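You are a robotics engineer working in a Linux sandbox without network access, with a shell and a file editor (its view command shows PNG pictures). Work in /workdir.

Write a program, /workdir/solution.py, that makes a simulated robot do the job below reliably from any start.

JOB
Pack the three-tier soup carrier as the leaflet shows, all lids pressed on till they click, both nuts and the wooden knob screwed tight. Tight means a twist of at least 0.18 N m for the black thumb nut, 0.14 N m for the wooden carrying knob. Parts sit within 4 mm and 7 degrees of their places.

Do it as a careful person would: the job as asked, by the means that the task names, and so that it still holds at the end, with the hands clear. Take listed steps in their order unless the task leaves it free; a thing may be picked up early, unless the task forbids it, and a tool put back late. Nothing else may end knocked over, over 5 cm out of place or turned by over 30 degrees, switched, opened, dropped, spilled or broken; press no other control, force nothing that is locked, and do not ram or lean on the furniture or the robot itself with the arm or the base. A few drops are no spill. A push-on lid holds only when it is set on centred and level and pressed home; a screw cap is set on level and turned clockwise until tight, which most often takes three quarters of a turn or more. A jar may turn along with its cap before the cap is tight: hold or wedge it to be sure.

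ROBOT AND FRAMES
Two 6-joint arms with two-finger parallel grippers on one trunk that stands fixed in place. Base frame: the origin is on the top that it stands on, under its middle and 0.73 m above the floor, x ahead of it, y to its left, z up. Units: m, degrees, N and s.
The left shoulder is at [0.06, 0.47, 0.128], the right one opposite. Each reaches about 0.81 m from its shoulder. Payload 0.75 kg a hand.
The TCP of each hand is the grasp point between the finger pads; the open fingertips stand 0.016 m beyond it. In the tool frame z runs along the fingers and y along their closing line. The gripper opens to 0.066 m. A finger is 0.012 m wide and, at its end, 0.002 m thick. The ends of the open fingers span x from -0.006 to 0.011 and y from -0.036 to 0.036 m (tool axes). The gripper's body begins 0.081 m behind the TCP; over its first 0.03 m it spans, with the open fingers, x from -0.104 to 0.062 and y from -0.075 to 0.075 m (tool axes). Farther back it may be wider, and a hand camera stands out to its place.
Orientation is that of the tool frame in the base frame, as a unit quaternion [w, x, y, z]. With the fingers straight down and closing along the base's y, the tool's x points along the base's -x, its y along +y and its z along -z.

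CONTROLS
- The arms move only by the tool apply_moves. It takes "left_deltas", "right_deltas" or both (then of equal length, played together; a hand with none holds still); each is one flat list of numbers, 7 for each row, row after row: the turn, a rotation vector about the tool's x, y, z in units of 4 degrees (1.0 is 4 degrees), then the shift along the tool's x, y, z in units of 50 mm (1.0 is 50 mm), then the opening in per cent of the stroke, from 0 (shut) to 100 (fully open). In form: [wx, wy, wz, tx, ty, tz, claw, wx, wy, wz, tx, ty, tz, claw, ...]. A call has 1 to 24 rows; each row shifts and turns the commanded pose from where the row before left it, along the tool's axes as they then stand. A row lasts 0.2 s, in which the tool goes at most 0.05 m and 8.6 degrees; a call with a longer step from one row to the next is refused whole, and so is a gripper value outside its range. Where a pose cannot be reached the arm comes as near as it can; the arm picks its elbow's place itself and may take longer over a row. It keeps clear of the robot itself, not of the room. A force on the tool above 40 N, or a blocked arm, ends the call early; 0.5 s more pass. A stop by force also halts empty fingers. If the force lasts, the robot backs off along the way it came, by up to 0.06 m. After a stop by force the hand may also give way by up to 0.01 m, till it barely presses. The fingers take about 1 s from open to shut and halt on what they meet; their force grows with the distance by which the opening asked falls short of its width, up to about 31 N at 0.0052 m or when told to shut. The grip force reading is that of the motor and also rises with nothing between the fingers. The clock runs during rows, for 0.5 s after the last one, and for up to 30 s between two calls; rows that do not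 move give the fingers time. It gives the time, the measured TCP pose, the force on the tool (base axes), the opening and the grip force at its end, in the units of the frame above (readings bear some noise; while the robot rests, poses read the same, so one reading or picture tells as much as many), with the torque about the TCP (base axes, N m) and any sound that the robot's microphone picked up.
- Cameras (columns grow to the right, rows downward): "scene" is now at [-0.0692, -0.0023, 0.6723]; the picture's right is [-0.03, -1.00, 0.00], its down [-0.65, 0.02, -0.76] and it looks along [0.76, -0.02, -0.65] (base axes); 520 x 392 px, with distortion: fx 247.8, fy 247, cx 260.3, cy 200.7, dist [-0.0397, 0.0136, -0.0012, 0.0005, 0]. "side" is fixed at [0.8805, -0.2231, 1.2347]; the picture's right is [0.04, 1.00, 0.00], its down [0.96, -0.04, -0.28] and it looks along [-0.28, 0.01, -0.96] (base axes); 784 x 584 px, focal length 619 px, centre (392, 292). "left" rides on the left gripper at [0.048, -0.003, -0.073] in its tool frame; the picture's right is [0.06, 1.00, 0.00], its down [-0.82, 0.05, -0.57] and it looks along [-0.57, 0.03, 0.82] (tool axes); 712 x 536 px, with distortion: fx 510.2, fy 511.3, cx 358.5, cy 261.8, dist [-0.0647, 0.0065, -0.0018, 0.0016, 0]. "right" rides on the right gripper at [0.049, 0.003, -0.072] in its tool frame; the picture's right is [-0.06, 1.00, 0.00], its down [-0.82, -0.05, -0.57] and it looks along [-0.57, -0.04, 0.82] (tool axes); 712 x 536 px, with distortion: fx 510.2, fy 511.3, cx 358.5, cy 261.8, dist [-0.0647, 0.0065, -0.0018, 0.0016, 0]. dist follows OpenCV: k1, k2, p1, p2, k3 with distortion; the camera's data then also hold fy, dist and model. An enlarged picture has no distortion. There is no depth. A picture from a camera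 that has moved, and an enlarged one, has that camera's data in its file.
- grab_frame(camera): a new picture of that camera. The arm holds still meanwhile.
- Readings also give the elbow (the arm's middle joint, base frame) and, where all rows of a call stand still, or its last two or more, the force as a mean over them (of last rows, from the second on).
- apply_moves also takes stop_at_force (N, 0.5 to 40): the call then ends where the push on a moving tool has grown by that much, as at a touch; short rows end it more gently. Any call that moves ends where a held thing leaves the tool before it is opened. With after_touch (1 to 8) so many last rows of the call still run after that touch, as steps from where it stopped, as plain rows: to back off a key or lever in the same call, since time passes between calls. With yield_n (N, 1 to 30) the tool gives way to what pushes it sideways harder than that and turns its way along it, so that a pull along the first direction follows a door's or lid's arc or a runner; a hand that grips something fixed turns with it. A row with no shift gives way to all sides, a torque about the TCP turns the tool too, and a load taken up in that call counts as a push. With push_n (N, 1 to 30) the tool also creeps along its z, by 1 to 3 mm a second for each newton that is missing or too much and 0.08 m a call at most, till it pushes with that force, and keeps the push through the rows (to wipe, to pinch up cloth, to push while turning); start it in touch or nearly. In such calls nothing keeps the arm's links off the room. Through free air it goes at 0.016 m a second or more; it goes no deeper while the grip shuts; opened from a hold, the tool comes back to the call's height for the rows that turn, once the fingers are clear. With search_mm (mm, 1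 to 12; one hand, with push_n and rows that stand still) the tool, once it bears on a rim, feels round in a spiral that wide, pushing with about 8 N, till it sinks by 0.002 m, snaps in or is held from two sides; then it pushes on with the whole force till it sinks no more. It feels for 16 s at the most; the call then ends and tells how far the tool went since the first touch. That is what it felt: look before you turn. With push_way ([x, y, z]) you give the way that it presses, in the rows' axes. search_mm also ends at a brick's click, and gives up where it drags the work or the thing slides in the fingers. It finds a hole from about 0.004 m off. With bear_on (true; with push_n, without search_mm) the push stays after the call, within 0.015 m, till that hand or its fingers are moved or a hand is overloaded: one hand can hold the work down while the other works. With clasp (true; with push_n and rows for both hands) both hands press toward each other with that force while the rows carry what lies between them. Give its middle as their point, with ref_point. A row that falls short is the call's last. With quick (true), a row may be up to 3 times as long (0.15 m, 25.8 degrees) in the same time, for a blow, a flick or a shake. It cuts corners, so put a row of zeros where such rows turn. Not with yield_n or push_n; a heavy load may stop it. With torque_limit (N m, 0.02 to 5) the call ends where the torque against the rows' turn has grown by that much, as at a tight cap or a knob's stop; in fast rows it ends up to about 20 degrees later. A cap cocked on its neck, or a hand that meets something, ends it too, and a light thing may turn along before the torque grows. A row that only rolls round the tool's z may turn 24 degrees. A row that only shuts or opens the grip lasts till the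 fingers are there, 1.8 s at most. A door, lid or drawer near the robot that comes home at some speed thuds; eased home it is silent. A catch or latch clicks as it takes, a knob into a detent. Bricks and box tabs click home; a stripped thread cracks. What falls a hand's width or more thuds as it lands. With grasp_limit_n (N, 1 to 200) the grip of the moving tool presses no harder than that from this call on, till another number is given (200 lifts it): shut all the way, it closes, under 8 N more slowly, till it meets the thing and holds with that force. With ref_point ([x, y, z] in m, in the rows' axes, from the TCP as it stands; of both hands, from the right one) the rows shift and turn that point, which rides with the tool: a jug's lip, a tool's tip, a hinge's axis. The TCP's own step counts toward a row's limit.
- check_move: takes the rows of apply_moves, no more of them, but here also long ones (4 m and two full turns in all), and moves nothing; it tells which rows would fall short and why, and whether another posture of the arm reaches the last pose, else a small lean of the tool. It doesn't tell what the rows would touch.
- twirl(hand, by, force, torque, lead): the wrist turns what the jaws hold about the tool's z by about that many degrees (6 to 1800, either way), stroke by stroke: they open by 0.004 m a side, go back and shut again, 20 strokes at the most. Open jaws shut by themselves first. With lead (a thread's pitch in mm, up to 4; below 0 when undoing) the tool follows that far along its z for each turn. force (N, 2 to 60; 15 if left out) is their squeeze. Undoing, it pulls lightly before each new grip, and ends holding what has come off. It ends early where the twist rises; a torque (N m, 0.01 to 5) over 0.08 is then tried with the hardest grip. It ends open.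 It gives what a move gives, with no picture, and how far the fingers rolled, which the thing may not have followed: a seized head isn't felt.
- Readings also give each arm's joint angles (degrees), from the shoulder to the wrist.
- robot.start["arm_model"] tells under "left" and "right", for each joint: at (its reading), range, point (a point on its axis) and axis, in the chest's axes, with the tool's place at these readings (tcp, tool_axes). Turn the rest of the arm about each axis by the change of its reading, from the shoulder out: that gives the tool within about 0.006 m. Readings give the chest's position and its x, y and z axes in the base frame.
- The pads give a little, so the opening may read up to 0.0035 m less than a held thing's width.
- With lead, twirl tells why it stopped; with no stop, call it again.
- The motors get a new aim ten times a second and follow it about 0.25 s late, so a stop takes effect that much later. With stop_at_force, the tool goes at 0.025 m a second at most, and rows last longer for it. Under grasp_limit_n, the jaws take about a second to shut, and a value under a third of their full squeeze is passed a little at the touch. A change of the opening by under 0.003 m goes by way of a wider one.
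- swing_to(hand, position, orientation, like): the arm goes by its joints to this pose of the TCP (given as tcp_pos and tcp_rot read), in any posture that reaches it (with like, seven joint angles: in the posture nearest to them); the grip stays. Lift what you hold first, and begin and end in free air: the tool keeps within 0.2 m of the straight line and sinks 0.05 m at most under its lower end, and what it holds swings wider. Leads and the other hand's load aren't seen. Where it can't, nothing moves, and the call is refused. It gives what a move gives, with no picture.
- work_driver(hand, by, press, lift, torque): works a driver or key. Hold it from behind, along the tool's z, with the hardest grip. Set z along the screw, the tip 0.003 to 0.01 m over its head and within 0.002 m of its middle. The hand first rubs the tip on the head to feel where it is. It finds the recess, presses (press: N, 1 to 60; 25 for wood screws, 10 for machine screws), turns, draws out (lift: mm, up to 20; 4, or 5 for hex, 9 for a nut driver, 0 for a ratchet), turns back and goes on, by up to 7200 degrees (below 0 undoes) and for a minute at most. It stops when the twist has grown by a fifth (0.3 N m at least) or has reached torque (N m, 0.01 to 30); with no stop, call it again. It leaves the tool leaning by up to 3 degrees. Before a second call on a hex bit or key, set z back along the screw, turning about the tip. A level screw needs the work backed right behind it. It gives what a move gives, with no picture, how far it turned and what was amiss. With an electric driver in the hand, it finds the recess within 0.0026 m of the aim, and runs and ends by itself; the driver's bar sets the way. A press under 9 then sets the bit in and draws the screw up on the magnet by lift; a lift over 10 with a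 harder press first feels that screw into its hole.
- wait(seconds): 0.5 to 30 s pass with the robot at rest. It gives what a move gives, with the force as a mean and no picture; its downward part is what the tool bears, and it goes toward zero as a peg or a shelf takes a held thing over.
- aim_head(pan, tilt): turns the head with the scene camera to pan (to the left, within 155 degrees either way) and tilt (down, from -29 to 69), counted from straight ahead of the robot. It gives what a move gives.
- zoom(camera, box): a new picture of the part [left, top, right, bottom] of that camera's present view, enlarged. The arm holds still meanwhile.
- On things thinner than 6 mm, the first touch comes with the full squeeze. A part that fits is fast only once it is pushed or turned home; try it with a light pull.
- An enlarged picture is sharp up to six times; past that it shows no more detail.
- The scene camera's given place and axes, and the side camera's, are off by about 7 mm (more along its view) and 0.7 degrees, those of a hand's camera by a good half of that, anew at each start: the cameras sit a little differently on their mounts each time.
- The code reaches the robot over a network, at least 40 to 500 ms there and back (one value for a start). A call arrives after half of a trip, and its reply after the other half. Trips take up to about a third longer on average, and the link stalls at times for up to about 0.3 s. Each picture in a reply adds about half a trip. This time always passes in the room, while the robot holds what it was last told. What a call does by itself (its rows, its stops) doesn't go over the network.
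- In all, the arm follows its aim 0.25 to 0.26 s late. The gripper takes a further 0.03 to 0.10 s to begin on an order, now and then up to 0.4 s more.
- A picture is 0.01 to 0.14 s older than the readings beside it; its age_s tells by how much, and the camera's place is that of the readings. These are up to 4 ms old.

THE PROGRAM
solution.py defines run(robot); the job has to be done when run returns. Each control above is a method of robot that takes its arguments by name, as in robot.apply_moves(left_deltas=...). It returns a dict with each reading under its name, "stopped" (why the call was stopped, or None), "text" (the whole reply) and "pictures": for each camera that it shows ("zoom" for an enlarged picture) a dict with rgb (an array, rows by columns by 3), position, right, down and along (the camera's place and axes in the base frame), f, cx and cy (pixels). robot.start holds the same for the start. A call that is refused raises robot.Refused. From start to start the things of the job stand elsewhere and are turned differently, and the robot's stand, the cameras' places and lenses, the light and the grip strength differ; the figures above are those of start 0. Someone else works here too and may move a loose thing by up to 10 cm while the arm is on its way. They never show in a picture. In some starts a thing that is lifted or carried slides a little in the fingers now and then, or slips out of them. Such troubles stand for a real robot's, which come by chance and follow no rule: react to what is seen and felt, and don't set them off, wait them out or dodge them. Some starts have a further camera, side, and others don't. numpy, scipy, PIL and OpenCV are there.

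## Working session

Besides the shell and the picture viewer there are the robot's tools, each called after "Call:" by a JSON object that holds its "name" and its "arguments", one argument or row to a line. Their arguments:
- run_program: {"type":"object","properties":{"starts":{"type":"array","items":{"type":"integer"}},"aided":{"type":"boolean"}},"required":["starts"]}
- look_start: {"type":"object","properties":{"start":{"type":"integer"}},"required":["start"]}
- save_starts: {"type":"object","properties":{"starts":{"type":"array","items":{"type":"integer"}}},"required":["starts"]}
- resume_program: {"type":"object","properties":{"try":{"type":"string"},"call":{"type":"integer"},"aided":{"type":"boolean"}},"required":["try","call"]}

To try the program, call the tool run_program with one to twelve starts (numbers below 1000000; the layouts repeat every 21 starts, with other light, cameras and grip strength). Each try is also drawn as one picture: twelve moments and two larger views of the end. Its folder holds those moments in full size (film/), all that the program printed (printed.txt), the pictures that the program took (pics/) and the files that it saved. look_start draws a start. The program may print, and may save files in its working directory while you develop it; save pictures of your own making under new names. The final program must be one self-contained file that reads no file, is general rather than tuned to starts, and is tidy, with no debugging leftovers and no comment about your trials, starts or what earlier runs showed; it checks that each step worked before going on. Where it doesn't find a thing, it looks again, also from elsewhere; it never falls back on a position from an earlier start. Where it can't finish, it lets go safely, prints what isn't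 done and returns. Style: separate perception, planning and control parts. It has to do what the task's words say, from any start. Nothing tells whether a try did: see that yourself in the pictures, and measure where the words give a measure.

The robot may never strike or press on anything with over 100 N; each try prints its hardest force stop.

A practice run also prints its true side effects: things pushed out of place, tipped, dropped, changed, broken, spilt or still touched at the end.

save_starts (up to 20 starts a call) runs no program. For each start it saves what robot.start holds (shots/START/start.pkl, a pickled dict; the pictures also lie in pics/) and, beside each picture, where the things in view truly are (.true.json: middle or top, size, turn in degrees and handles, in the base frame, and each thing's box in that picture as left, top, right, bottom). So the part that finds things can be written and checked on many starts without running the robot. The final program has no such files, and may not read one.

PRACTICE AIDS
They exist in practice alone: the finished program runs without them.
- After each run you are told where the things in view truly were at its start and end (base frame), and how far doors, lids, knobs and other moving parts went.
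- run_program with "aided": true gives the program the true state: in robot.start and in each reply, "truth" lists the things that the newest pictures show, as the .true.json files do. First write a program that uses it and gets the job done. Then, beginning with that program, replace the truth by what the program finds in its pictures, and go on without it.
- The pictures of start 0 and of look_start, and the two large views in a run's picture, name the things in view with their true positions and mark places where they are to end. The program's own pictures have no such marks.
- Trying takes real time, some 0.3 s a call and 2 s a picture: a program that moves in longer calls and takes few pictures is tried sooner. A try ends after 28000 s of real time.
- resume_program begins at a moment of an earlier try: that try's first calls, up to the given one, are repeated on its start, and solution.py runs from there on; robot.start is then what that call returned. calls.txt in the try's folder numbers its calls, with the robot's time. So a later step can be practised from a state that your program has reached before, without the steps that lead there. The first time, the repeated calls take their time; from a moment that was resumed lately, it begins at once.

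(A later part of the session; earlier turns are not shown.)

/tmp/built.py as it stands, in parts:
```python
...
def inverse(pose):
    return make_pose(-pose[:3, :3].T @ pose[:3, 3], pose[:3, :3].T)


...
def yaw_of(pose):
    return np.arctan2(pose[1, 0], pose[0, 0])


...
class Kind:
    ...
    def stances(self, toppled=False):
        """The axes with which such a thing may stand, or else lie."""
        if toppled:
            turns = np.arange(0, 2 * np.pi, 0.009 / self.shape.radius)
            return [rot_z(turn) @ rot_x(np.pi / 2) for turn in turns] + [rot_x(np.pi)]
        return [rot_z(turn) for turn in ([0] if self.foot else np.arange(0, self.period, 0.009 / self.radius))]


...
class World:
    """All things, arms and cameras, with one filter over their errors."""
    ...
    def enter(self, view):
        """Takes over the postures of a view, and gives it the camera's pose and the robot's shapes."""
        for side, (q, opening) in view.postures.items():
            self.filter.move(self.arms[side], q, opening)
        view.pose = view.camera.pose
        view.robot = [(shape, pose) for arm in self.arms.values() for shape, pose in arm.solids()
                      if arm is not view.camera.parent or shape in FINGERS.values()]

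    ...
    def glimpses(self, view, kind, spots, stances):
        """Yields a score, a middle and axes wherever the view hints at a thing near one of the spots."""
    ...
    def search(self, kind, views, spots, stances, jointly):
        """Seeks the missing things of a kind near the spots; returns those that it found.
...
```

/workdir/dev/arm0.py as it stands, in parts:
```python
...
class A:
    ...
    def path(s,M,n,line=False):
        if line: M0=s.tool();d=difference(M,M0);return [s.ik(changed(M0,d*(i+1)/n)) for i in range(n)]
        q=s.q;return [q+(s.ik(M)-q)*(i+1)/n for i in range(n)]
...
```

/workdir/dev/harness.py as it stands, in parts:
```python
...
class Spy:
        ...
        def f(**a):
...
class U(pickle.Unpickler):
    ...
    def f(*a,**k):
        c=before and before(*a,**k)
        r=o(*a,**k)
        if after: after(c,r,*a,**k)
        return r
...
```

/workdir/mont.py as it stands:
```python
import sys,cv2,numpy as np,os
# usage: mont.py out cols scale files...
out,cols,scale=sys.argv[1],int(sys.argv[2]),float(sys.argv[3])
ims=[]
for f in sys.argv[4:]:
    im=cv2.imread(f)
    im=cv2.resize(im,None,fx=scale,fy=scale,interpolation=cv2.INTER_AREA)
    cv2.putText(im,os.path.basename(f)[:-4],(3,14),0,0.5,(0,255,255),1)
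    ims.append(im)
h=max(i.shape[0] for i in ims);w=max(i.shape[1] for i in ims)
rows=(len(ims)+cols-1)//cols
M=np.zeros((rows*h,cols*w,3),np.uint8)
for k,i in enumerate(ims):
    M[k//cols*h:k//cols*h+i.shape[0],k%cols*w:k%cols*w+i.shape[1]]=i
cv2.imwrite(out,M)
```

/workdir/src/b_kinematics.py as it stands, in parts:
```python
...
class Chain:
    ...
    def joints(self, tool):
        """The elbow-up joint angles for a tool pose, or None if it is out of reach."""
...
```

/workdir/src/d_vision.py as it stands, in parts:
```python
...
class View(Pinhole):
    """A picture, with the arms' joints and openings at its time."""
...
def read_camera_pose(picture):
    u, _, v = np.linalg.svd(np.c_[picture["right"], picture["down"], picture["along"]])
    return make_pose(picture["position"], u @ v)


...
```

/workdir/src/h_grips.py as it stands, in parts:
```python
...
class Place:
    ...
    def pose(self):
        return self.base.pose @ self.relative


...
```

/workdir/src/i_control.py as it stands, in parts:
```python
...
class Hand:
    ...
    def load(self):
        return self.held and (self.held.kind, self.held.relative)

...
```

View /tmp/m.jpg

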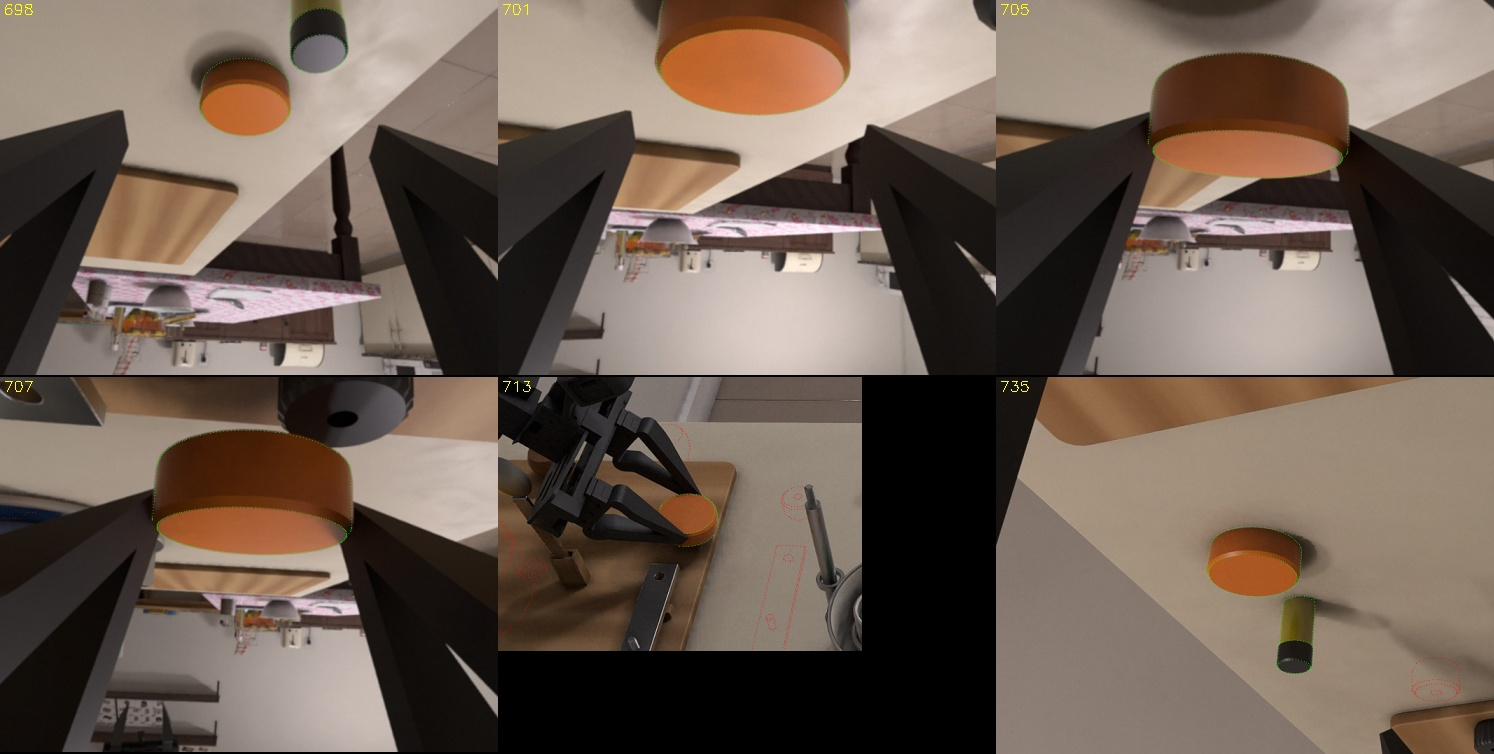

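```bash
cd /workdir && sed -n 176,297p src/f_world.py; cat dev/rv.py; ls dev; grep missing runs/037_*/log.txt
```

```text
                        yield scores[row, column], patch.at_height(pixel, middle[2]), axes

    def examine(self, views, kind, middle, stances):
        """Fits a thing that the first view shows at about middle; returns its match, from 0 to 1, and its pose."""
        things, first = self.solids(), views[0]
        points = apply(make_pose(middle - kind.shape.middle), kind.surface[::4])
        worth = {view: view.visible(points, in_the_way(view, things, middle, kind.shape.radius)).mean() for view in views[1:]}
        views = [first, *sorted((view for view in worth if worth[view] > 0.4), key=worth.get)[-4:]]
        lean = 0.12 / kind.shape.radius if len(views) > 1 else 0.7
        prior = np.diag(sigmas(3, 2.5 if kind in PART_KINDS and len(views) > 1 else 0.3, lean if kind in PART_KINDS else 0.01, 8) ** 2)
        matches = [(0.0, None)]
        for axes in stances:
            for pose in self.rests(kind, middle, axes):
                there = apply(pose, kind.shape.middle)
                pose = shifted(pose, first.at_height(first.project(middle), there[2]) - there)
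                if kind.foot and kind.period:
                    pose = best_turn(first, kind, pose)
                fit = Fit(views, kind, pose, prior, things, 0.7 * MM)
                if fit.seen > 0.3:
                    likely = 1 if self.stands_flat(kind, pose) else 0.96
                    matches.append((likely * fit.quality * np.sqrt(fit.colour()) * min(fit.seen, 1) ** 0.25, fit.pose))
        return max(matches, key=rank)

    def has_room(self, kind, middle):
        points = middle + np.vstack([[0, 0, 0], ring(kind.shape.high[:2].min() / MM / 2, 0, 8)])
        return all(thing.kind.bulk.distance(apply(inverse(thing.pose), points), 0.01) > 0 for thing in self.known()
                   if thing.kind not in (BOARD, HOLDER, RESTS) or kind is BOARD)

    def search(self, kind, views, spots, stances, jointly):
        """Seeks the missing things of a kind near the spots; returns those that it found.

        Hints are examined in all views jointly, or else in the one that gave them.
        """
        missing = [thing for thing in self.of(kind) if not thing.found]
        for view in views:
            self.enter(view)
        hints = sorted(((*hint, view) for view in views for hint in self.glimpses(view, kind, spots, stances)),
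                       key=rank, reverse=True)
        tried, matches, found = [], [], []
        for _, middle, axes, view in hints:
            repeats = sum(norm(middle - other) < 0.015 for other in tried)
            if len(tried) < 5 + 3 * len(missing) and repeats < 2 and self.has_room(kind, middle):
                tried.append(middle)
                others = [other for other in views if jointly and other is not view]
                matches.append((*self.examine([view, *others], kind, middle, [axes]), view))
        for score, pose, view in sorted(matches, key=rank, reverse=True):
            if score > kind.match and len(found) < len(missing) and self.has_room(kind, apply(pose, kind.shape.middle)):
                found.append(missing[len(found)])
                self.enter(view)
                self.place(found[-1], pose, view)
        for view in views if jointly else ():
            self.observe(view, found)
        return found

    def sketch(self, overview, tiles):
        """Finds what the head's camera shows."""
        self.search(BOARD, [overview], TABLE_SPOTS, [rot_z(turn * DEG) for turn in (-4, 0, 4)], False)
        self.search(LEAFLET, [overview], TABLE_SPOTS, [rot_z(turn * DEG) for turn in range(-18, 19, 3)], False)
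        for tile in tiles:
            self.observe(tile, self.known())
        for kind in (HELD_SPOON if kind is SPOON else kind for kind in PART_KINDS):
            self.search(kind, tiles, TABLE_SPOTS, kind.stances(), False)

    def calibrate(self, views):
        """Learns the arms' errors from how their cameras see the things that plainly stand flat."""
        marks = [thing for thing in self.known() if self.stands_flat(thing.kind, thing.pose)]

        def wealth(view):
            self.enter(view)
            return view.visible(np.array([thing.middle for thing in marks]), []).sum()

        for view in sorted(views, key=lambda view: (view.camera.parent is None, wealth(view)), reverse=True):
            self.enter(view)
            if self.filter.doubt(view.camera, None)[3:].max() > 2 * DEG:
                self.find_bearings(view)
            self.observe(view, marks)
        self.refine(views, marks)

    def review(self, views):
        """Fits each part to all views at once, and gives up those that they do not bear out."""
        for view in views:
            self.enter(view)
        for thing in (thing for thing in self.known() if thing.kind not in (BOARD, LEAFLET)):
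            pose, middle, thing.relative = thing.pose, thing.middle, None
            first = max((view for view in views if not view.camera.parent),
                        key=lambda view: view.shows(apply(pose, thing.kind.surface)).mean())
            others = [view for view in views if view.camera.parent]
            score, fitted = self.examine([first, *others], thing.kind, middle, [rot_z(yaw_of(pose))])
            if score > thing.kind.match:
                self.place(thing, fitted, first)
        self.refine(views, self.known())

    def refine(self, views, things):
        """Goes through the views once more, from the present estimate."""
        self.filter.covariance *= 5
        for thing in things:
            flat = self.stands_flat(thing.kind, thing.pose)
            self.filter.forget(thing, sigmas(2, 0.2, 0.15, 2) if flat else sigmas(2, 2, 0.1 / thing.kind.shape.radius, 2))
        for view in views:
            self.observe(view, things)

    def complete(self, views, spots=TABLE_SPOTS):
        """Seeks all missing things in the views. The yoke's rests lie where it is first seen."""
        with self.looking_back():
            for kind, toppled in itertools.product(PART_KINDS, (False, True)):
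                if kind is SPOON and self.of(HELD_SPOON):
                    self.find_spoon(views)
                elif not all(thing.found for thing in self.of(kind)) and not (toppled and kind.radius > 0.03):
                    self.search(kind, views, spots, kind.stances(toppled), True)
        rests, yoke = self.of(RESTS, YOKE)
        if yoke.found and not rests.found:
            rests.relative = yoke.pose

    def find_spoon(self, views):
        """Seeks the spoon and its holder as one thing, and then follows each on its own."""
        holder, spoon = self.of(HELD_SPOON, SPOON)
        if holder.found or self.search(HELD_SPOON, views, TABLE_SPOTS, HELD_SPOON.stances(), True):
            holder.kind, spoon.parent, spoon.relative = HOLDER, holder, np.eye(4)
            self.filter.forget(spoon, sigmas(1, 0.3, 2, 4))
            self.filter.attach(spoon, None)
            for view in views:
                self.observe(view, [spoon])
"""rebuild views of a run from ov/ numbers"""
import sys;sys.path.insert(0,'/workdir/dev')
from harness import *
import json
from scipy.optimize import minimize
def ck(run,n): return U(open(min(glob.glob(f'/workdir/runs/{run}/ck/*'),key=lambda f:abs(int(os.path.basename(f).split('_')[0])-n)),'rb')).load()
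_c={}
def view(run,job,n,cam):
    W=job.world;ov=cv2.resize(cv2.imread(f'/workdir/runs/{run}/ov/{n}.jpg'),(64,48),interpolation=cv2.INTER_AREA).astype(float)
    if run not in _c: _c[run]={f:cv2.resize(cv2.imread(f),(64,48),interpolation=cv2.INTER_AREA).astype(float) for f in sorted(glob.glob(f'/workdir/runs/{run}/pics/*.png'))}
    e={f:np.abs(i-ov)[12:36,16:48].mean() for f,i in _c[run].items()};f=max(f for f in e if e[f]<min(e.values())+.15)
    p=json.load(open(f[:-3]+'json'));p['rgb']=cv2.imread(f)[...,::-1];c=W.cameras[cam];a=c.parent
    if a: W.filter.move(a,a.chain.joints(read_camera_pose(p)@inverse(c.read_mount)),FULL_OPENING)
    v=View(p,c,{});W.enter(v);return v
def edge_score(v,shape,pose,things=(),grain=.25*MM):
    k=Kind.__new__(Kind);k.surface=NUT.surface*shape.radius/NUT.shape.radius*1.1
    p=v.__dict__.setdefault('pp',None) or patch_around(v,k,pose,4*MM,grain);v.pp=p
    pts,px,nr,_=p.outline(shape,pose,list(things),2);o,w=p.peaks(px,nr,3)
    return np.sqrt((w*np.exp(-.5*(o/.8)**2)).max(1)).mean()
__pycache__
anchor.py
arm0.py
bun.pkl
bun.py
cal1.pkl
cal1.py
cal2.py
cal3.py
colours.py
cr.py
crop.py
dims.py
dims2.py
ed.py
exp_servo.py
exp_survey.py
fake.py
feas.py
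fing.pkl
fing.py
fing2.py
fing3.py
fing4.py
gates.py
harness.py
hough.py
k0.py
kick.py
off.py
off2.py
off3.py
off4.py
ortho.py
ov.py
par.json
post.py
qs.py
reh.py
rests.py
rolls.py
rv.py
shp.py
srv.py
st.py
stair.py
stn.py
stn2.py
stn3.py
stub.py
sw.py
sw2.py
sw3.py
top.py
tr.py
tri.py
vis.py
why.py
runs/037_start36/log.txt:54 120s missing []
runs/037_start37/log.txt:53 140s missing []
runs/037_start39/log.txt:53 129s missing []
runs/037_start40/log.txt:54 124s missing []
runs/037_start44/log.txt:53 129s missing []
runs/037_start45/log.txt:98 271s missing ['nut']
runs/037_start47/log.txt:54 149s missing []
runs/037_start48/log.txt:54 124s missing []
runs/037_start52/log.txt:53 124s missing []
runs/037_start55/log.txt:53 120s missing []
runs/037_start59/log.txt:98 238s missing ['spoon holder', 'spoon']
runs/037_start77/log.txt:97 282s missing ['spoon holder', 'spoon']
```

```bash
cd /workdir && cat dev/off4.py; ls runs/037_start59/pics | head -40 | tr '\n' ' '; grep -h missing runs/03[3-6]_*/log.txt | grep -v "\[\]"; python mont.py /tmp/m.jpg 3 0.9 runs/037_start59/pics/00[89]_zoom.png runs/037_start77/pics/00[89]_zoom.png
```

```text
from off import *
import resource
NAMES={'carrier frame':FRAME,'blue tin':BLUE_TIN,'green tin':GREEN_TIN,'red soup tin':RED_TIN,'carrier yoke':YOKE,'carrier spoon':SPOON,'chutney lid':POT_LID,'chutney pot':POT,'mini roll':ROLL,'oil phial':PHIAL}
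np.set_printoptions(precision=1,suppress=True,linewidth=200)
def compare(W,T):
    P=[]
    for t in T:
        c=[u for u in W.of(NAMES[t['name']]) if u.found]
        if c: u=min(c,key=lambda u:norm(u.middle-t['centre']));P.append((u,t))
    a=np.array([u.middle for u,t in P]);b=np.array([t['centre'] for u,t in P]);ok=norm(a-b)<.025
    R=Rotation.align_vectors(b[ok]-b[ok].mean(0),a[ok]-a[ok].mean(0))[0];e=R.apply(a-a[ok].mean(0))+b[ok].mean(0)-b
    print('  ',(a-b)[ok].mean(0)*1e3,'rms',np.sqrt((e[ok]**2).mean(0))*1e3,[f"{u.name} {d*1e3} {tilt_of(u.pose)/DEG:.0f}/{t['tilt']}" for (u,t),d in zip(P,e) if norm(d)>.0025 or abs(tilt_of(u.pose)/DEG-t['tilt'])>4])
def survey(s):
    W,H,V=load(s);T=[time.time()];A=H[1:]+V
    W.sketch(H[0],H[1:]);m0=[t.name for t in W.things if not t.found];T+=[time.time()]
    for f in(W.calibrate,W.review,W.complete): f(A);T+=[time.time()]
    print(s,'times',np.diff(T),'MB',resource.getrusage(0).ru_maxrss//1000,m0,'missing',[t.name for t in W.things if not t.found])
    for v in A: W.enter(v)
    return W,H,V
if __name__=='__main__':
    print('base MB',resource.getrusage(0).ru_maxrss//1000)
    for s in map(int,sys.argv[1:]):
        W,H,V=survey(s);compare(W,truth(s))
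000_left.json 000_left.png 000_right.json 000_right.png 000_scene.json 000_scene.png 000_side.json 000_side.png 001_left.json 001_left.png 002_right.json 002_right.png 004_scene.json 004_scene.png 005_left.json 005_left.png 006_right.json 006_right.png 014_scene.json 014_scene.png 015_zoom.json 015_zoom.png 016_zoom.json 016_zoom.png 017_zoom.json 017_zoom.png 018_zoom.json 018_zoom.png 019_zoom.json 019_zoom.png 022_left.json 022_left.png 024_left.json 024_left.png 027_left.json 027_left.png 029_left.json 029_left.png 032_left.json 032_left.png 53 139s missing ['nut'][ WARN:0@0.005] global loadsave.cpp:275 findDecoder imread_('runs/037_start59/pics/00[89]_zoom.png'): can't open/read file: check file path/integrity
Traceback (most recent call last):
  File "/workdir/mont.py", line 7, in <module>
    im=cv2.resize(im,None,fx=scale,fy=scale,interpolation=cv2.INTER_AREA)
cv2.error: OpenCV(4.12.0) /io/opencv/modules/imgproc/src/resize.cpp:4208: error: (-215:Assertion failed) !ssize.empty() in function 'resize'
```

```bash
cd /workdir && cat src/d_vision.py; cat > dev/sv.py <<'E'
"""survey views of a run"""
from rv import *
def pic(run,job,f):
    W=job.world;p=json.load(open(f[:-3]+'json'));p['rgb']=cv2.imread(f)[...,::-1]
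    cam=os.path.basename(f)[:-4].split('_')[1];c=W.cameras['scene' if cam=='zoom' else cam];a=c.parent
    post={s:(b.q,FULL_OPENING) for s,b in W.arms.items()}
    if a: post[cam]=(a.chain.joints(read_camera_pose(p)@inverse(c.read_mount)),FULL_OPENING)
    v=View(p,c,post);v.file=f;return v
def views(run,job,a=14,b=55):
    fs=[f for f in sorted(glob.glob(f'/workdir/runs/{run}/pics/*.png')) if a<=int(os.path.basename(f).split('_')[0])<=b and 'scene' not in f]
    return [pic(run,job,f) for f in fs]
E
python mont.py /tmp/m.jpg 3 0.8 runs/037_start59/pics/015_zoom.png runs/037_start59/pics/{024,029}_left.png  $(ls runs/037_start77/pics/*zoom.png | head -1) $(ls runs/037_start77/pics/0[23]*left.png | sed -n '2p;4p')
```

```text
from c_parts import *

# =============================================================================
# Perception: pictures
# =============================================================================

# Ranges of hue (degrees), saturation and brightness, the last as a share of the table's.
COLOURS = {
    "blue": ((195, 250), (0.12, 1), (0.1, 1)), "green": ((58, 120), (0.35, 1), (0.1, 0.8)),
    "red": ((0, 22), (0.45, 1), (0.3, 1)), "orange": ((16, 29), (0.4, 1), (0.9, 3)),
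    "crust": ((33, 41), (0.45, 0.7), (0.7, 1.4)), "yellow": ((41, 62), (0.45, 1), (0.35, 1.3)),
    "chutney": ((75, 150), (0.1, 1), (0.3, 1.3)), "brown": ((15, 31), (0.3, 0.85), (0.15, 0.7)),
    "wood": ((26, 36), (0.35, 0.6), (0.65, 1.3)), "black": (None, (0, 0.3), (0, 0.55)),
    "grey": (None, (0, 0.35), (0, 0.8)), "steel": (None, (0, 0.13), (0.4, 9)), "white": (None, (0, 0.25), (0.6, 9))}
TABLE_TINT = np.array([1.0, 0.955, 0.84])
OPPONENT_COLOURS = np.array([[0.33, 0.34, 0.33], [0.8, -0.8, 0], [0.35, 0.35, -0.7]], np.float32)
DIRECTIONS = 12
FINEST_GRAIN = 0.3 * MM
HAND_MARGIN = 0.8 * MM
GOOD_FIT, FAINT_FIT = 0.5, 0.32
SCATTER = np.vstack([np.zeros(6), 1.3 * np.random.default_rng(0).normal(size=(19, 6))])


class Pinhole:
    """A picture without distortion: rgb, f, centre and the camera's pose."""

    @property
    def eye(self):
        return self.pose[:3, 3]

    @property
    def size(self):
        return np.array(self.rgb.shape[1::-1])

    def depth(self, points):
        return (points - self.eye) @ self.pose[:3, 2]

    def project(self, points):
        return (points - self.eye) @ self.pose[:3, :2] * self.f / np.maximum(self.depth(points), MM)[..., None] + self.centre

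    def shows(self, points, border=2):
        pixels = self.project(points)
        return np.all((pixels > border) & (pixels < self.size - 1 - border), -1) & (self.depth(points) > 0.02)

    def ray(self, pixel):
        return self.pose[:3, :3] @ np.r_[(pixel - self.centre) / self.f, 1]

    def at_height(self, pixel, height):
        ray = self.ray(pixel)
        return self.eye + ray * (height - self.eye[2]) / min(ray[2], -0.01)

    def bounds(self, points, border):
        """The corners of the part of the picture that holds the points."""
        pixels = self.project(points)
        return [np.clip(corner, 0, self.size).astype(int) for corner in (pixels.min(0) - border, pixels.max(0) + border)]


class View(Pinhole):
    """A picture, with the arms' joints and openings at its time."""

    def __init__(self, picture, camera, postures):
        self.camera, self.postures = camera, postures
        self.f, self.centre = picture["f"], np.array([picture["cx"], picture["cy"]]) - 0.5
        self.rgb = np.asarray(picture["rgb"], np.uint8)
        if np.any(picture.get("dist", 0)):
            lens, plain = (np.array([[self.f, 0, self.centre[0]], [0, fy, self.centre[1]], [0, 0, 1]])
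                           for fy in (picture.get("fy", self.f), self.f))
            maps = cv2.initUndistortRectifyMap(lens, np.array(picture["dist"]), None, plain, self.size, cv2.CV_32FC1)
            self.rgb = cv2.remap(self.rgb, *maps, cv2.INTER_CUBIC, borderMode=cv2.BORDER_REPLICATE)
        self.pose = read_camera_pose(picture)
        self.robot = []

    def whole(self, scale):
        """The whole picture as a patch of about that scale."""
        patch = whole_patch(self, min(round(2 * np.log2(scale)), 0))
        patch.pose = self.pose
        return patch

    def visible(self, points, things):
        """Tells which points are in the picture and hidden neither by things nor by the robot."""
        seen = self.shows(points)
        for solids, margin in ((things, {}), (self.robot, {"margin": HAND_MARGIN})):
            for shape, pose in solids:
                if seen.any():
                    seen[seen] = ~shape.hides(pose, self.eye, points[seen], **margin)
        return seen


def read_camera_pose(picture):
    u, _, v = np.linalg.svd(np.c_[picture["right"], picture["down"], picture["along"]])
    return make_pose(picture["position"], u @ v)


def table_colour(views, spots):
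    """The table's colour as one camera shows it, from the paler half of its lit spots."""
    pixels = np.vstack([view.rgb[tuple(view.project(spots[view.shows(spots)]).astype(int).T[::-1])]
                        for view in views]).astype(float)
    pixels = pixels[pixels.max(1) > 0.6 * np.percentile(pixels.max(1), 80)]
    saturation = 1 - pixels.min(1) / pixels.max(1)
    return np.median(pixels[saturation < np.median(saturation)], 0)


def edge_weight(gx, gy, normal):
    """How clearly colour gradients show an edge with that normal, from 0 to 1."""
    nx, ny = normal[..., :1], normal[..., 1:]
    strength = np.maximum(norm(gx * nx + gy * ny) - 1.5 * norm(gy * nx - gx * ny) - 0.5, 0)
    return strength / (strength + 2.5)


class Patch(Pinhole):
    """A part of a view, scaled down, in which edges and colours are sought."""

    def __init__(self, view, low, high, scale):
        self.view, self.pose = view, view.pose
        self.rgb = cv2.resize(view.rgb[low[1]:high[1], low[0]:high[0]].astype(np.float32), None,
                              fx=scale, fy=scale, interpolation=cv2.INTER_AREA)
        self.f, self.centre = view.f * scale, (view.centre - low + 0.5) * scale - 0.5
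        smooth = cv2.transform(cv2.GaussianBlur(self.rgb, (0, 0), 0.8), OPPONENT_COLOURS)
        self.gradients = [cv2.Sobel(smooth, -1, dx, 1 - dx, scale=1 / 8) for dx in (1, 0)]
        self.maps = {}

    def visible(self, points, things):
        """Tells which points the patch shows past the things; with None for things, all count as shown."""
        return np.ones(len(points), bool) if things is None else self.view.visible(points, things) & self.shows(points)

    def outline(self, shape, pose, things, spacing):
        """The visible edge points of a shape, their pixels, their normals there, and their share of all."""
        points, tangents = shape.edges(pose, self.eye, spacing * norm(apply(pose, shape.middle) - self.eye) / self.f)
        own = ~shape.hides(pose, self.eye, points)
        seen = self.visible(points[own], things)
        points, tangents = points[own][seen], tangents[own][seen]
        pixels = self.project(points)
        normals = unit(self.project(points + 1e-4 * tangents) - pixels)[:, ::-1] * [1, -1]
        return points, pixels, normals, len(points) / max(len(seen), 1)

    def peaks(self, pixels, normals, reach):
        """The offsets and weights of the clearest edges along each normal."""
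        steps = np.arange(-reach - 0.5, reach + 0.6, 0.5)
        places = (pixels[:, None] + steps[:, None] * normals[:, None]).astype(np.float32)
        gx, gy = (cv2.remap(g, places, None, cv2.INTER_CUBIC) for g in self.gradients)
        slope = norm(gx * normals[:, None, :1] + gy * normals[:, None, 1:])
        before, here, after = slope[:, :-2], slope[:, 1:-1], slope[:, 2:]
        weights = edge_weight(gx, gy, normals[:, None])[:, 1:-1] * ((here > before) & (here >= after))
        offsets = steps[1:-1] + 0.25 * (before - after) / np.minimum(before + after - 2 * here, -1e-6)
        best = np.argsort(-weights, 1)[:, :4]
        return np.take_along_axis(offsets, best, 1), np.take_along_axis(weights, best, 1)

    def map(self, key):
        """How well each pixel shows a colour (by name) or an edge (by the number of its direction)."""
        if key not in self.maps:
            if key in COLOURS:
                balanced = self.rgb * (TABLE_TINT / self.view.camera.table_colour).astype(np.float32)
                channels = cv2.split(cv2.cvtColor(cv2.GaussianBlur(balanced, (0, 0), 0.8), cv2.COLOR_RGB2HSV))
                excess = 0
                for channel, limits, slack in zip(channels, COLOURS[key], (5, 0.1, 0.12)):
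                    if limits:
                        off = np.abs(wrap(channel - np.mean(limits), 360)) - np.ptp(limits) / 2
                        excess = excess + (np.maximum(off, 0) / slack) ** 2
                self.maps[key] = np.exp(-excess)
            else:
                normal = rot_z(key * np.pi / DIRECTIONS)[:2, 0].astype(np.float32)
                self.maps[key] = cv2.GaussianBlur(edge_weight(*self.gradients, normal), (0, 0), 1)
        return self.maps[key]

    def sweep(self, keys, pixels, reach):
        """The sum of the maps at the pixels, for each shift of them within reach."""
        total = np.zeros((2 * reach + 1, 2 * reach + 1), np.float32)
        for key, (x, y) in zip(keys, np.rint(pixels).astype(int) - reach):
            piece = self.map(key)[max(y, 0):max(y + len(total), 0), max(x, 0):max(x + len(total), 0)]
            top, left = max(-y, 0), max(-x, 0)
            total[top:top + piece.shape[0], left:left + piece.shape[1]] += piece
        return total

    def sweep_edges(self, pixels, normals, reach):
        keys = np.rint(np.arctan2(normals[:, 1], normals[:, 0]) * DIRECTIONS / np.pi).astype(int) % DIRECTIONS
        return self.sweep(keys, pixels, reach) / max(len(pixels), 1)

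    def sweep_colours(self, kind, pose, things, reach):
        """How well the colours of a thing agree with the picture, for each shift within reach."""
        agreement = np.ones((2 * reach + 1, 2 * reach + 1))
        for colour, points in kind.paints.items():
            points = apply(pose, points)
            points = points[~kind.shape.hides(pose, self.eye, points) & self.visible(points, things)]
            agreement *= (self.sweep([colour] * len(points), self.project(points), reach) + 0.5) / (len(points) + 1)
        return agreement ** (1 / max(len(kind.paints), 1))


@functools.lru_cache(maxsize=3)
def whole_patch(view, half_octaves):
    return Patch(view, np.zeros(2, int), view.size, 2 ** (half_octaves / 2))


def in_the_way(view, things, middle, radius):
    """Those of the things that may hide something of a ball."""
    way, span = unit(middle - view.eye), norm(middle - view.eye)
    offsets = [apply(pose, shape.middle) - view.eye for shape, pose in things]
    return [thing for thing, offset in zip(things, offsets)
            if norm(offset - way * np.clip(offset @ way, 0, span)) < thing[0].radius + radius]


def patch_around(view, kind, pose, border, grain):
    """The patch that shows a thing with a border, at about grain a pixel; None if it is out of view."""
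    points = apply(pose, kind.surface[::3])
    points = points[view.shows(points)]
    if len(points) < 8:
        return None
    pixel = np.median(view.depth(points)) / view.f
    scale = min(pixel / grain, 1.0)
    return Patch(view, *view.bounds(points, border / pixel + 10 / scale), scale)


def top_shift(scores):
    """The best score of a sweep and its shift."""
    row, column = np.unravel_index(scores.argmax(), scores.shape)
    return scores[row, column], np.array([column, row]) - len(scores) // 2


def rough_shift(view, kind, pose, prior, things):
    """The likeliest change of a pose that puts the thing's outline on edges of the view, and its covariance."""
    middle = apply(pose, kind.shape.middle)
    across = (view.pose[:3, :2] - np.outer(view.pose[:3, 2], (view.project(middle) - view.centre) / view.f)).T
    across = across @ lever(middle - pose[:3, 3])[:3]
    spread = across @ prior @ across.T
    radius = 3.5 * np.sqrt(np.linalg.eigvalsh(spread)[1])
    patch = radius > 5 * MM and patch_around(view, kind, pose, radius, max(radius / 25, kind.shape.radius / 70))
    if not patch:
        return np.zeros(6), prior
    pixel = max(patch.depth(middle), 0.05) / patch.f
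    reach = int(radius / pixel) + 1
    _, pixels, normals, _ = patch.outline(kind.shape, pose, things, 4)
    shifts = np.stack(np.meshgrid(*[np.arange(-reach, reach + 1) * pixel] * 2), -1)
    penalty = 0.006 * np.sum(shifts @ np.linalg.inv(spread) * shifts, -1)
    shift = top_shift(patch.sweep_edges(pixels, normals, reach) - penalty)[1] * pixel
    gain = prior @ across.T @ np.linalg.inv(spread + np.eye(2) * MM ** 2)
    return gain @ shift, prior - gain @ across @ prior


def descend(edges, stiffness, change, steps, widths):
    """From each first step, seeks the step that puts the outline on edges; returns the best one's results."""
    slopes, offsets, weights = edges
    for width in widths:
        shares = weights * np.exp(-0.5 * ((offsets - (steps @ slopes.T)[..., None]) / width) ** 2)
        matched = np.sqrt(shares.max(2))
        shares /= (shares.sum(2, keepdims=True) + 0.15) * 2 * width
        information = slopes.T * shares.sum(2)[:, None] @ slopes
        pull = np.sum(shares * offsets, 2) @ slopes - stiffness @ change
        steps = np.linalg.solve(information + stiffness, pull[..., None])[..., 0]
    best = np.argmax(matched.mean(1) * min(len(slopes), 120) - np.sum((steps + change) @ stiffness * (steps + change), 1))
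    return steps[best], information[best], matched[best].mean()


class Fit:
    """The pose near a given one at which a thing's edges best match some views.

    quality tells how much of the visible outline lies on edges, seen how much of it is visible.
    """

    def __init__(self, views, kind, pose, prior, things, finest=FINEST_GRAIN):
        self.quality = self.seen = self.surprise = 0.0
        middle = apply(pose, kind.shape.middle)
        self.kind, self.things = kind, {view: in_the_way(view, things, middle, kind.shape.radius + 0.02) for view in views}
        self.change, spread = rough_shift(views[0], kind, pose, prior, self.things[views[0]])
        stiffness = np.linalg.inv(prior)
        scatter = SCATTER @ np.linalg.cholesky(spread).T
        doubt = np.sqrt(np.trace(spread[:3, :3]) / 3) + np.sqrt(np.trace(spread[3:5, 3:5]) / 4) * kind.shape.radius
        finest = max(finest, kind.shape.radius / 300)
        for grain, reach, spacing, steps, widths in (
                (max(min(doubt / 3, kind.shape.radius / 25, 1.2 * MM), finest), 9, 5, scatter, (3, 2.4, 1.9, 1.5, 1.2, 1, 1)),
                (finest, 4, 4, scatter[:1], (1.6, 1.2, 1.0, 0.85, 0.7, 0.7))):
            self.pose = changed(pose, self.change)
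            self.patches = [patch for view in views if (patch := patch_around(view, kind, self.pose, 2 * MM, grain))]
            edges = self.measure(reach, spacing)
            if len(edges[0]) < 10:
                self.quality = self.seen = 0.0
                return
            step, self.information, self.quality = descend(edges, stiffness, self.change, steps, widths)
            self.change = self.change + step
        self.pose = changed(pose, self.change)
        self.surprise = np.sqrt(self.change @ stiffness @ self.change)

    @property
    def good(self):
        return self.quality > GOOD_FIT and self.seen > 0.15 and self.surprise < 5

    @property
    def passable(self):
        """A faint outline will do, if most of it is seen and it lies about where it was expected."""
        needed = FAINT_FIT + 0.2 * max(1 - self.seen, 0) + 0.012 * norm(self.change[:3]) / MM
        return self.good or self.quality > needed and self.seen > 0.3 and self.surprise < 3.2

    @property
    def absent(self):
        return self.quality < GOOD_FIT / 2 and self.seen > 0.6

    def weaken(self, prior, noise):
        """Makes the result what it would be if the measurement had this further noise."""
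        stiffness, kept = np.linalg.inv(prior), np.linalg.inv(np.eye(6) + self.information @ noise)
        pull, self.information = kept @ (self.information + stiffness) @ self.change, kept @ self.information
        self.change = np.linalg.solve(self.information + stiffness, pull)

    def measure(self, reach, spacing):
        """For each outline point, how it moves across its edge with the pose, and the edges near it."""
        rows, self.seen = [(np.zeros((0, 6)), np.zeros((0, 4)), np.zeros((0, 4)))], 0.0
        for patch in self.patches:
            points, pixels, normals, share = patch.outline(self.kind.shape, self.pose, self.things[patch.view], spacing)
            if len(points):
                pull = np.c_[normals * patch.f, -np.sum(normals * (pixels - patch.centre), 1)]
                pull = pull @ patch.pose[:3, :3].T / patch.depth(points)[:, None]
                rows.append((np.c_[pull, np.cross(points - self.pose[:3, 3], pull)], *patch.peaks(pixels, normals, reach)))
                self.seen += share
        return [np.vstack(column) for column in zip(*rows)]

    def colour(self):
        """How well the thing's colours agree with the views at the fitted pose."""
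        return np.mean([patch.sweep_colours(self.kind, self.pose, self.things[patch.view], 0)[0, 0]
                        for patch in self.patches] or [0.0])


def align(view, things):
    """The camera pose, turned by up to some degrees, at which the things best match the view."""
    patch = view.whole(0.35)
    best = (0.0, view.pose)
    for roll in np.arange(-8, 8.1, 1.0) * DEG:
        patch.pose = view.pose @ make_pose(axes=rot_z(roll))
        pixels, normals = (np.vstack(column) for column in zip(
            *(patch.outline(shape, pose, [], 4)[1:3] for shape, pose in things)))
        if len(pixels) > 40:
            score, shift = top_shift(patch.sweep_edges(pixels, normals, int(0.2 * patch.f)))
            middle = pixels.mean(0)
            turn = np.cross(unit(patch.ray(middle + shift)), unit(patch.ray(middle)))
            best = max(best, (score, changed(patch.pose, np.r_[0, 0, 0, turn])), key=rank)
    return best


def best_turn(view, kind, pose):
    """The pose, turned about its own axis, at which a thing with a round body best matches the view."""
    patch = view.whole(view.depth(pose[:3, 3]) / view.f / (1.5 * MM))
    return max((pose @ make_pose(axes=rot_z(turn)) for turn in np.arange(0, kind.period, 5 * DEG)),
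               key=lambda turned: patch.sweep_edges(*patch.outline(kind.shape, turned, None, 4)[1:3], 8).max())
```

View /tmp/m.jpg

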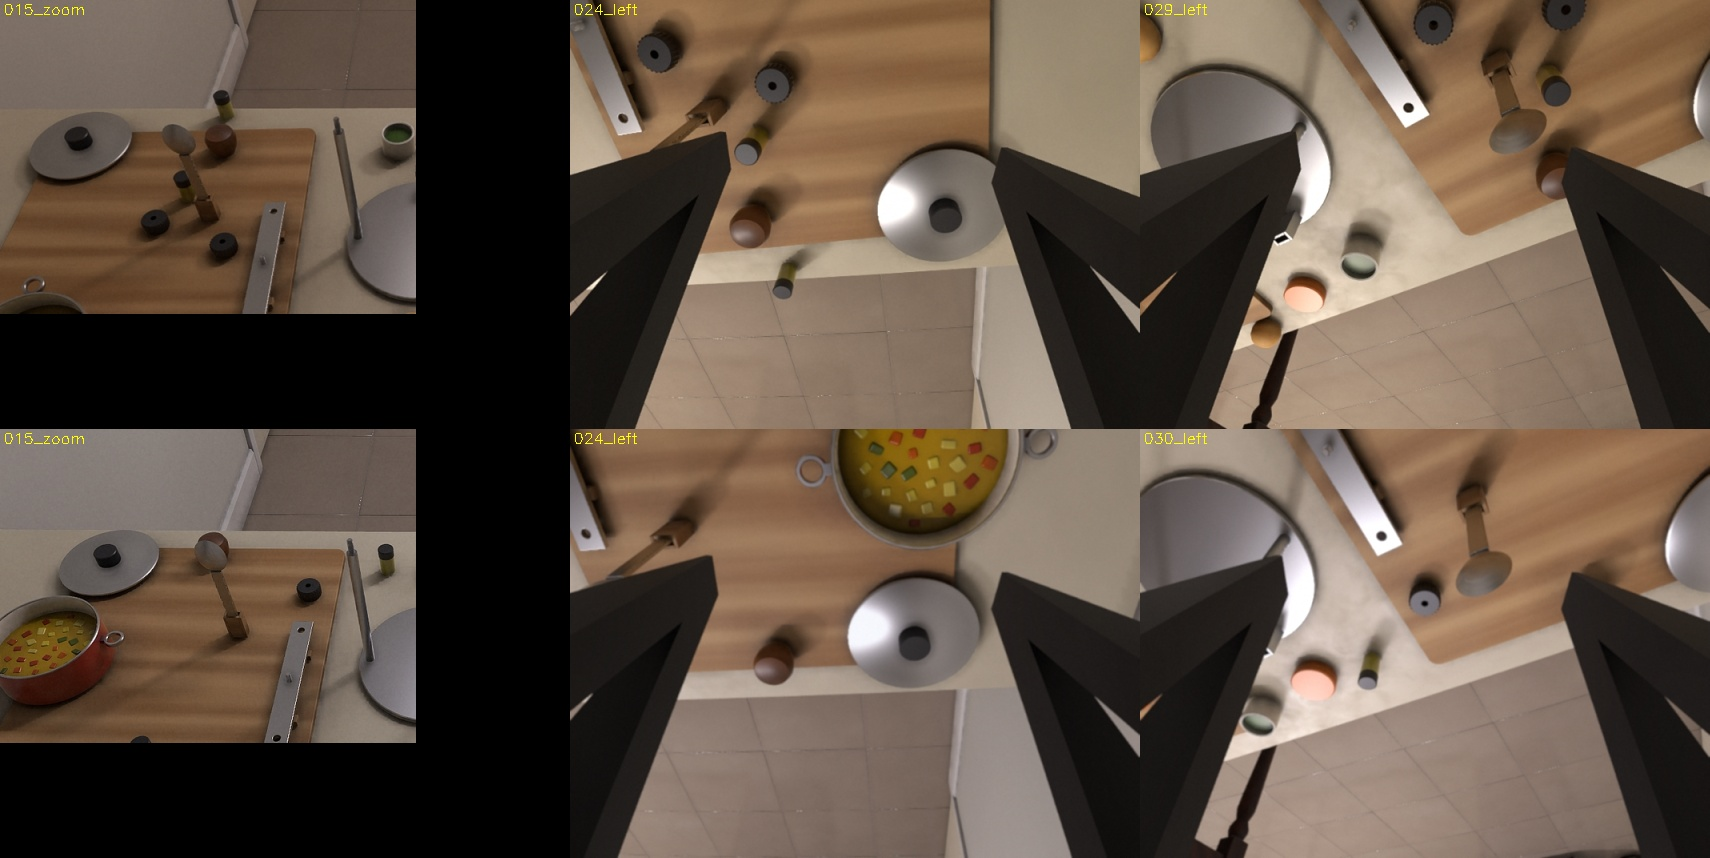

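```bash
cd /workdir && cat > dev/sp.py <<'E'
from sv import *
run=sys.argv[1];job=ck(run,0);W=job.world;V=views(run,job)
h=W.of(HELD_SPOON,HOLDER)[0];s=W.of(SPOON)[0]
if h.found: print('was',h.pose[:3,3]/MM,yaw_of(h.pose)/DEG)
h.kind=HELD_SPOON;h.relative=s.relative=None
oe=World.examine
def ex(self,views,kind,middle,stances):
    r=oe(self,views,kind,middle,stances);print('  ex',os.path.basename(views[0].file),middle/MM,'%.0f'%(yaw_of(stances[0])/DEG),'-> %.2f'%r[0],r[1] is not None and r[1][:3,3]/MM);return r
World.examine=ex
for v in V:
    W.enter(v);g=sorted(W.glimpses(v,HELD_SPOON,TABLE_SPOTS,HELD_SPOON.stances()),key=rank,reverse=True)[:2]
    if g and '-v' in sys.argv: print(os.path.basename(v.file),[('%.2f'%a,f1(b/MM),'%.0f'%(yaw_of(c)/DEG)) for a,b,c in g])
print(W.search(HELD_SPOON,V,TABLE_SPOTS,HELD_SPOON.stances(),True))
print([(b.pose[:2,3]/MM,yaw_of(b.pose)/DEG) for b in W.of(BOARD)])
E
./py dev/sp.py 037_start59 -v; ./py dev/sp.py 037_start77
```

```text
015_zoom.png [('0.35', '[487.7 300.3 78.1]', '98'), ('0.28', '[484.2 299.5 78.1]', '130')]
016_zoom.png [('0.43', '[475.8 -59.1 78.1]', '0'), ('0.40', '[480.1 -60.4 78.1]', '0')]
017_zoom.png [('0.46', '[681.7 -409.7 78.1]', '163'), ('0.38', '[677.4 -439.7 78.1]', '163')]
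018_zoom.png [('0.27', '[365.3 187.8 78.1]', '163'), ('0.26', '[358.1 186.5 78.1]', '0')]
019_zoom.png [('0.54', '[337.2 -62.6 78.1]', '0'), ('0.53', '[337.3 -61.7 78.1]', '0')]
022_left.png [('0.49', '[330.2 387.0 78.1]', '65'), ('0.44', '[562.1 333.7 78.1]', '163')]
024_left.png [('0.56', '[577.3 280.5 78.1]', '163'), ('0.40', '[571.9 286.4 78.1]', '130')]
027_left.png [('0.59', '[327.1 257.4 78.1]', '33'), ('0.39', '[452.6 -58.9 78.1]', '65')]
029_left.png [('0.54', '[593.8 -52.8 78.1]', '130'), ('0.51', '[614.3 -82.7 78.1]', '130')]
032_left.png [('0.55', '[351.2 476.9 78.1]', '98'), ('0.55', '[607.8 329.6 78.1]', '33')]
036_left.png [('0.49', '[666.7 157.5 78.1]', '163'), ('0.48', '[688.9 -190.7 78.1]', '130')]
038_left.png [('0.45', '[558.3 59.1 78.1]', '130'), ('0.40', '[607.9 25.2 78.1]', '130')]
041_left.png [('0.49', '[473.3 277.4 78.1]', '163'), ('0.49', '[290.6 297.1 78.1]', '98')]
045_right.png [('0.43', '[308.2 -378.9 78.1]', '98'), ('0.40', '[394.0 -627.3 78.1]', '130')]
047_right.png [('0.48', '[681.6 -531.7 78.1]', '163'), ('0.41', '[712.1 -534.7 78.1]', '65')]
050_right.png [('0.56', '[618.3 -25.4 78.1]', '65'), ('0.53', '[624.7 -0.6 78.1]', '65')]
052_right.png [('0.53', '[713.7 -359.7 78.1]', '163'), ('0.49', '[639.8 -348.1 78.1]', '163')]
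055_right.png [('0.53', '[733.0 -522.3 78.1]', '130'), ('0.51', '[579.3 -246.9 78.1]', '163')]
  ex 027_left.png [327.1 257.4  78.1] 33 -> 0.04 [331.5 261.3   8.8]
  ex 050_right.png [618.3 -25.4  78.1] 65 -> 0.04 [623.2 -23.8   0.1]
  ex 024_left.png [577.3 280.5  78.1] 163 -> 0.04 [574.9 278.6   9.1]
  ex 032_left.png [351.2 476.9  78.1] 98 -> 0.03 [347.3 469.6   9.0]
  ex 032_left.png [607.8 329.6  78.1] 33 -> 0.03 [605.5 324.8   9.0]
  ex 029_left.png [593.8 -52.8  78.1] 130 -> 0.03 [ 606.2 -127.4    8.2]
  ex 019_zoom.png [337.2 -62.6  78.1] 0 -> 0.10 [341.2 -66.1  -0.0]
  ex 055_right.png [ 733.0 -522.3   78.1] 130 -> 0.09 [ 737.9 -528.1    0.0]
[]
[(array([466.6, 357.7]), np.float64(2.1296699502843444)), (array([ 479.4, -238.5]), np.float64(0.4565570004438296))]
  ex 033_left.png [366.7 404.4  78.1] 98 -> 0.03 [362.1 403.0   9.1]
  ex 030_left.png [626.2 -84.6  78.1] 130 -> 0.02 [ 631.4 -124.7    4.7]
  ex 027_left.png [334.1 245.8  78.1] 33 -> 0.02 [336.1 252.6   9.0]
  ex 037_left.png [ 682.1 -193.9   78.1] 130 -> 0.07 [ 691.5 -200.6    0.1]
  ex 024_left.png [621.0 257.7  78.1] 163 -> 0.02 [613.2 258.6   8.9]
  ex 024_left.png [588.9 279.2  78.1] 163 -> 0.02 [585.6 279.4   9.0]
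  ex 051_right.png [ 573.2 -172.5   78.1] 98 -> 0.03 [ 577.0 -175.6    9.0]
  ex 022_left.png [313.0 408.1  78.1] 98 -> 0.05 [357.3 408.2   6.5]
[]
[(array([ 480.9, -245.2]), np.float64(-0.561256613797862)), (array([486.9, 335.0]), np.float64(-0.5773301952239211))]
```

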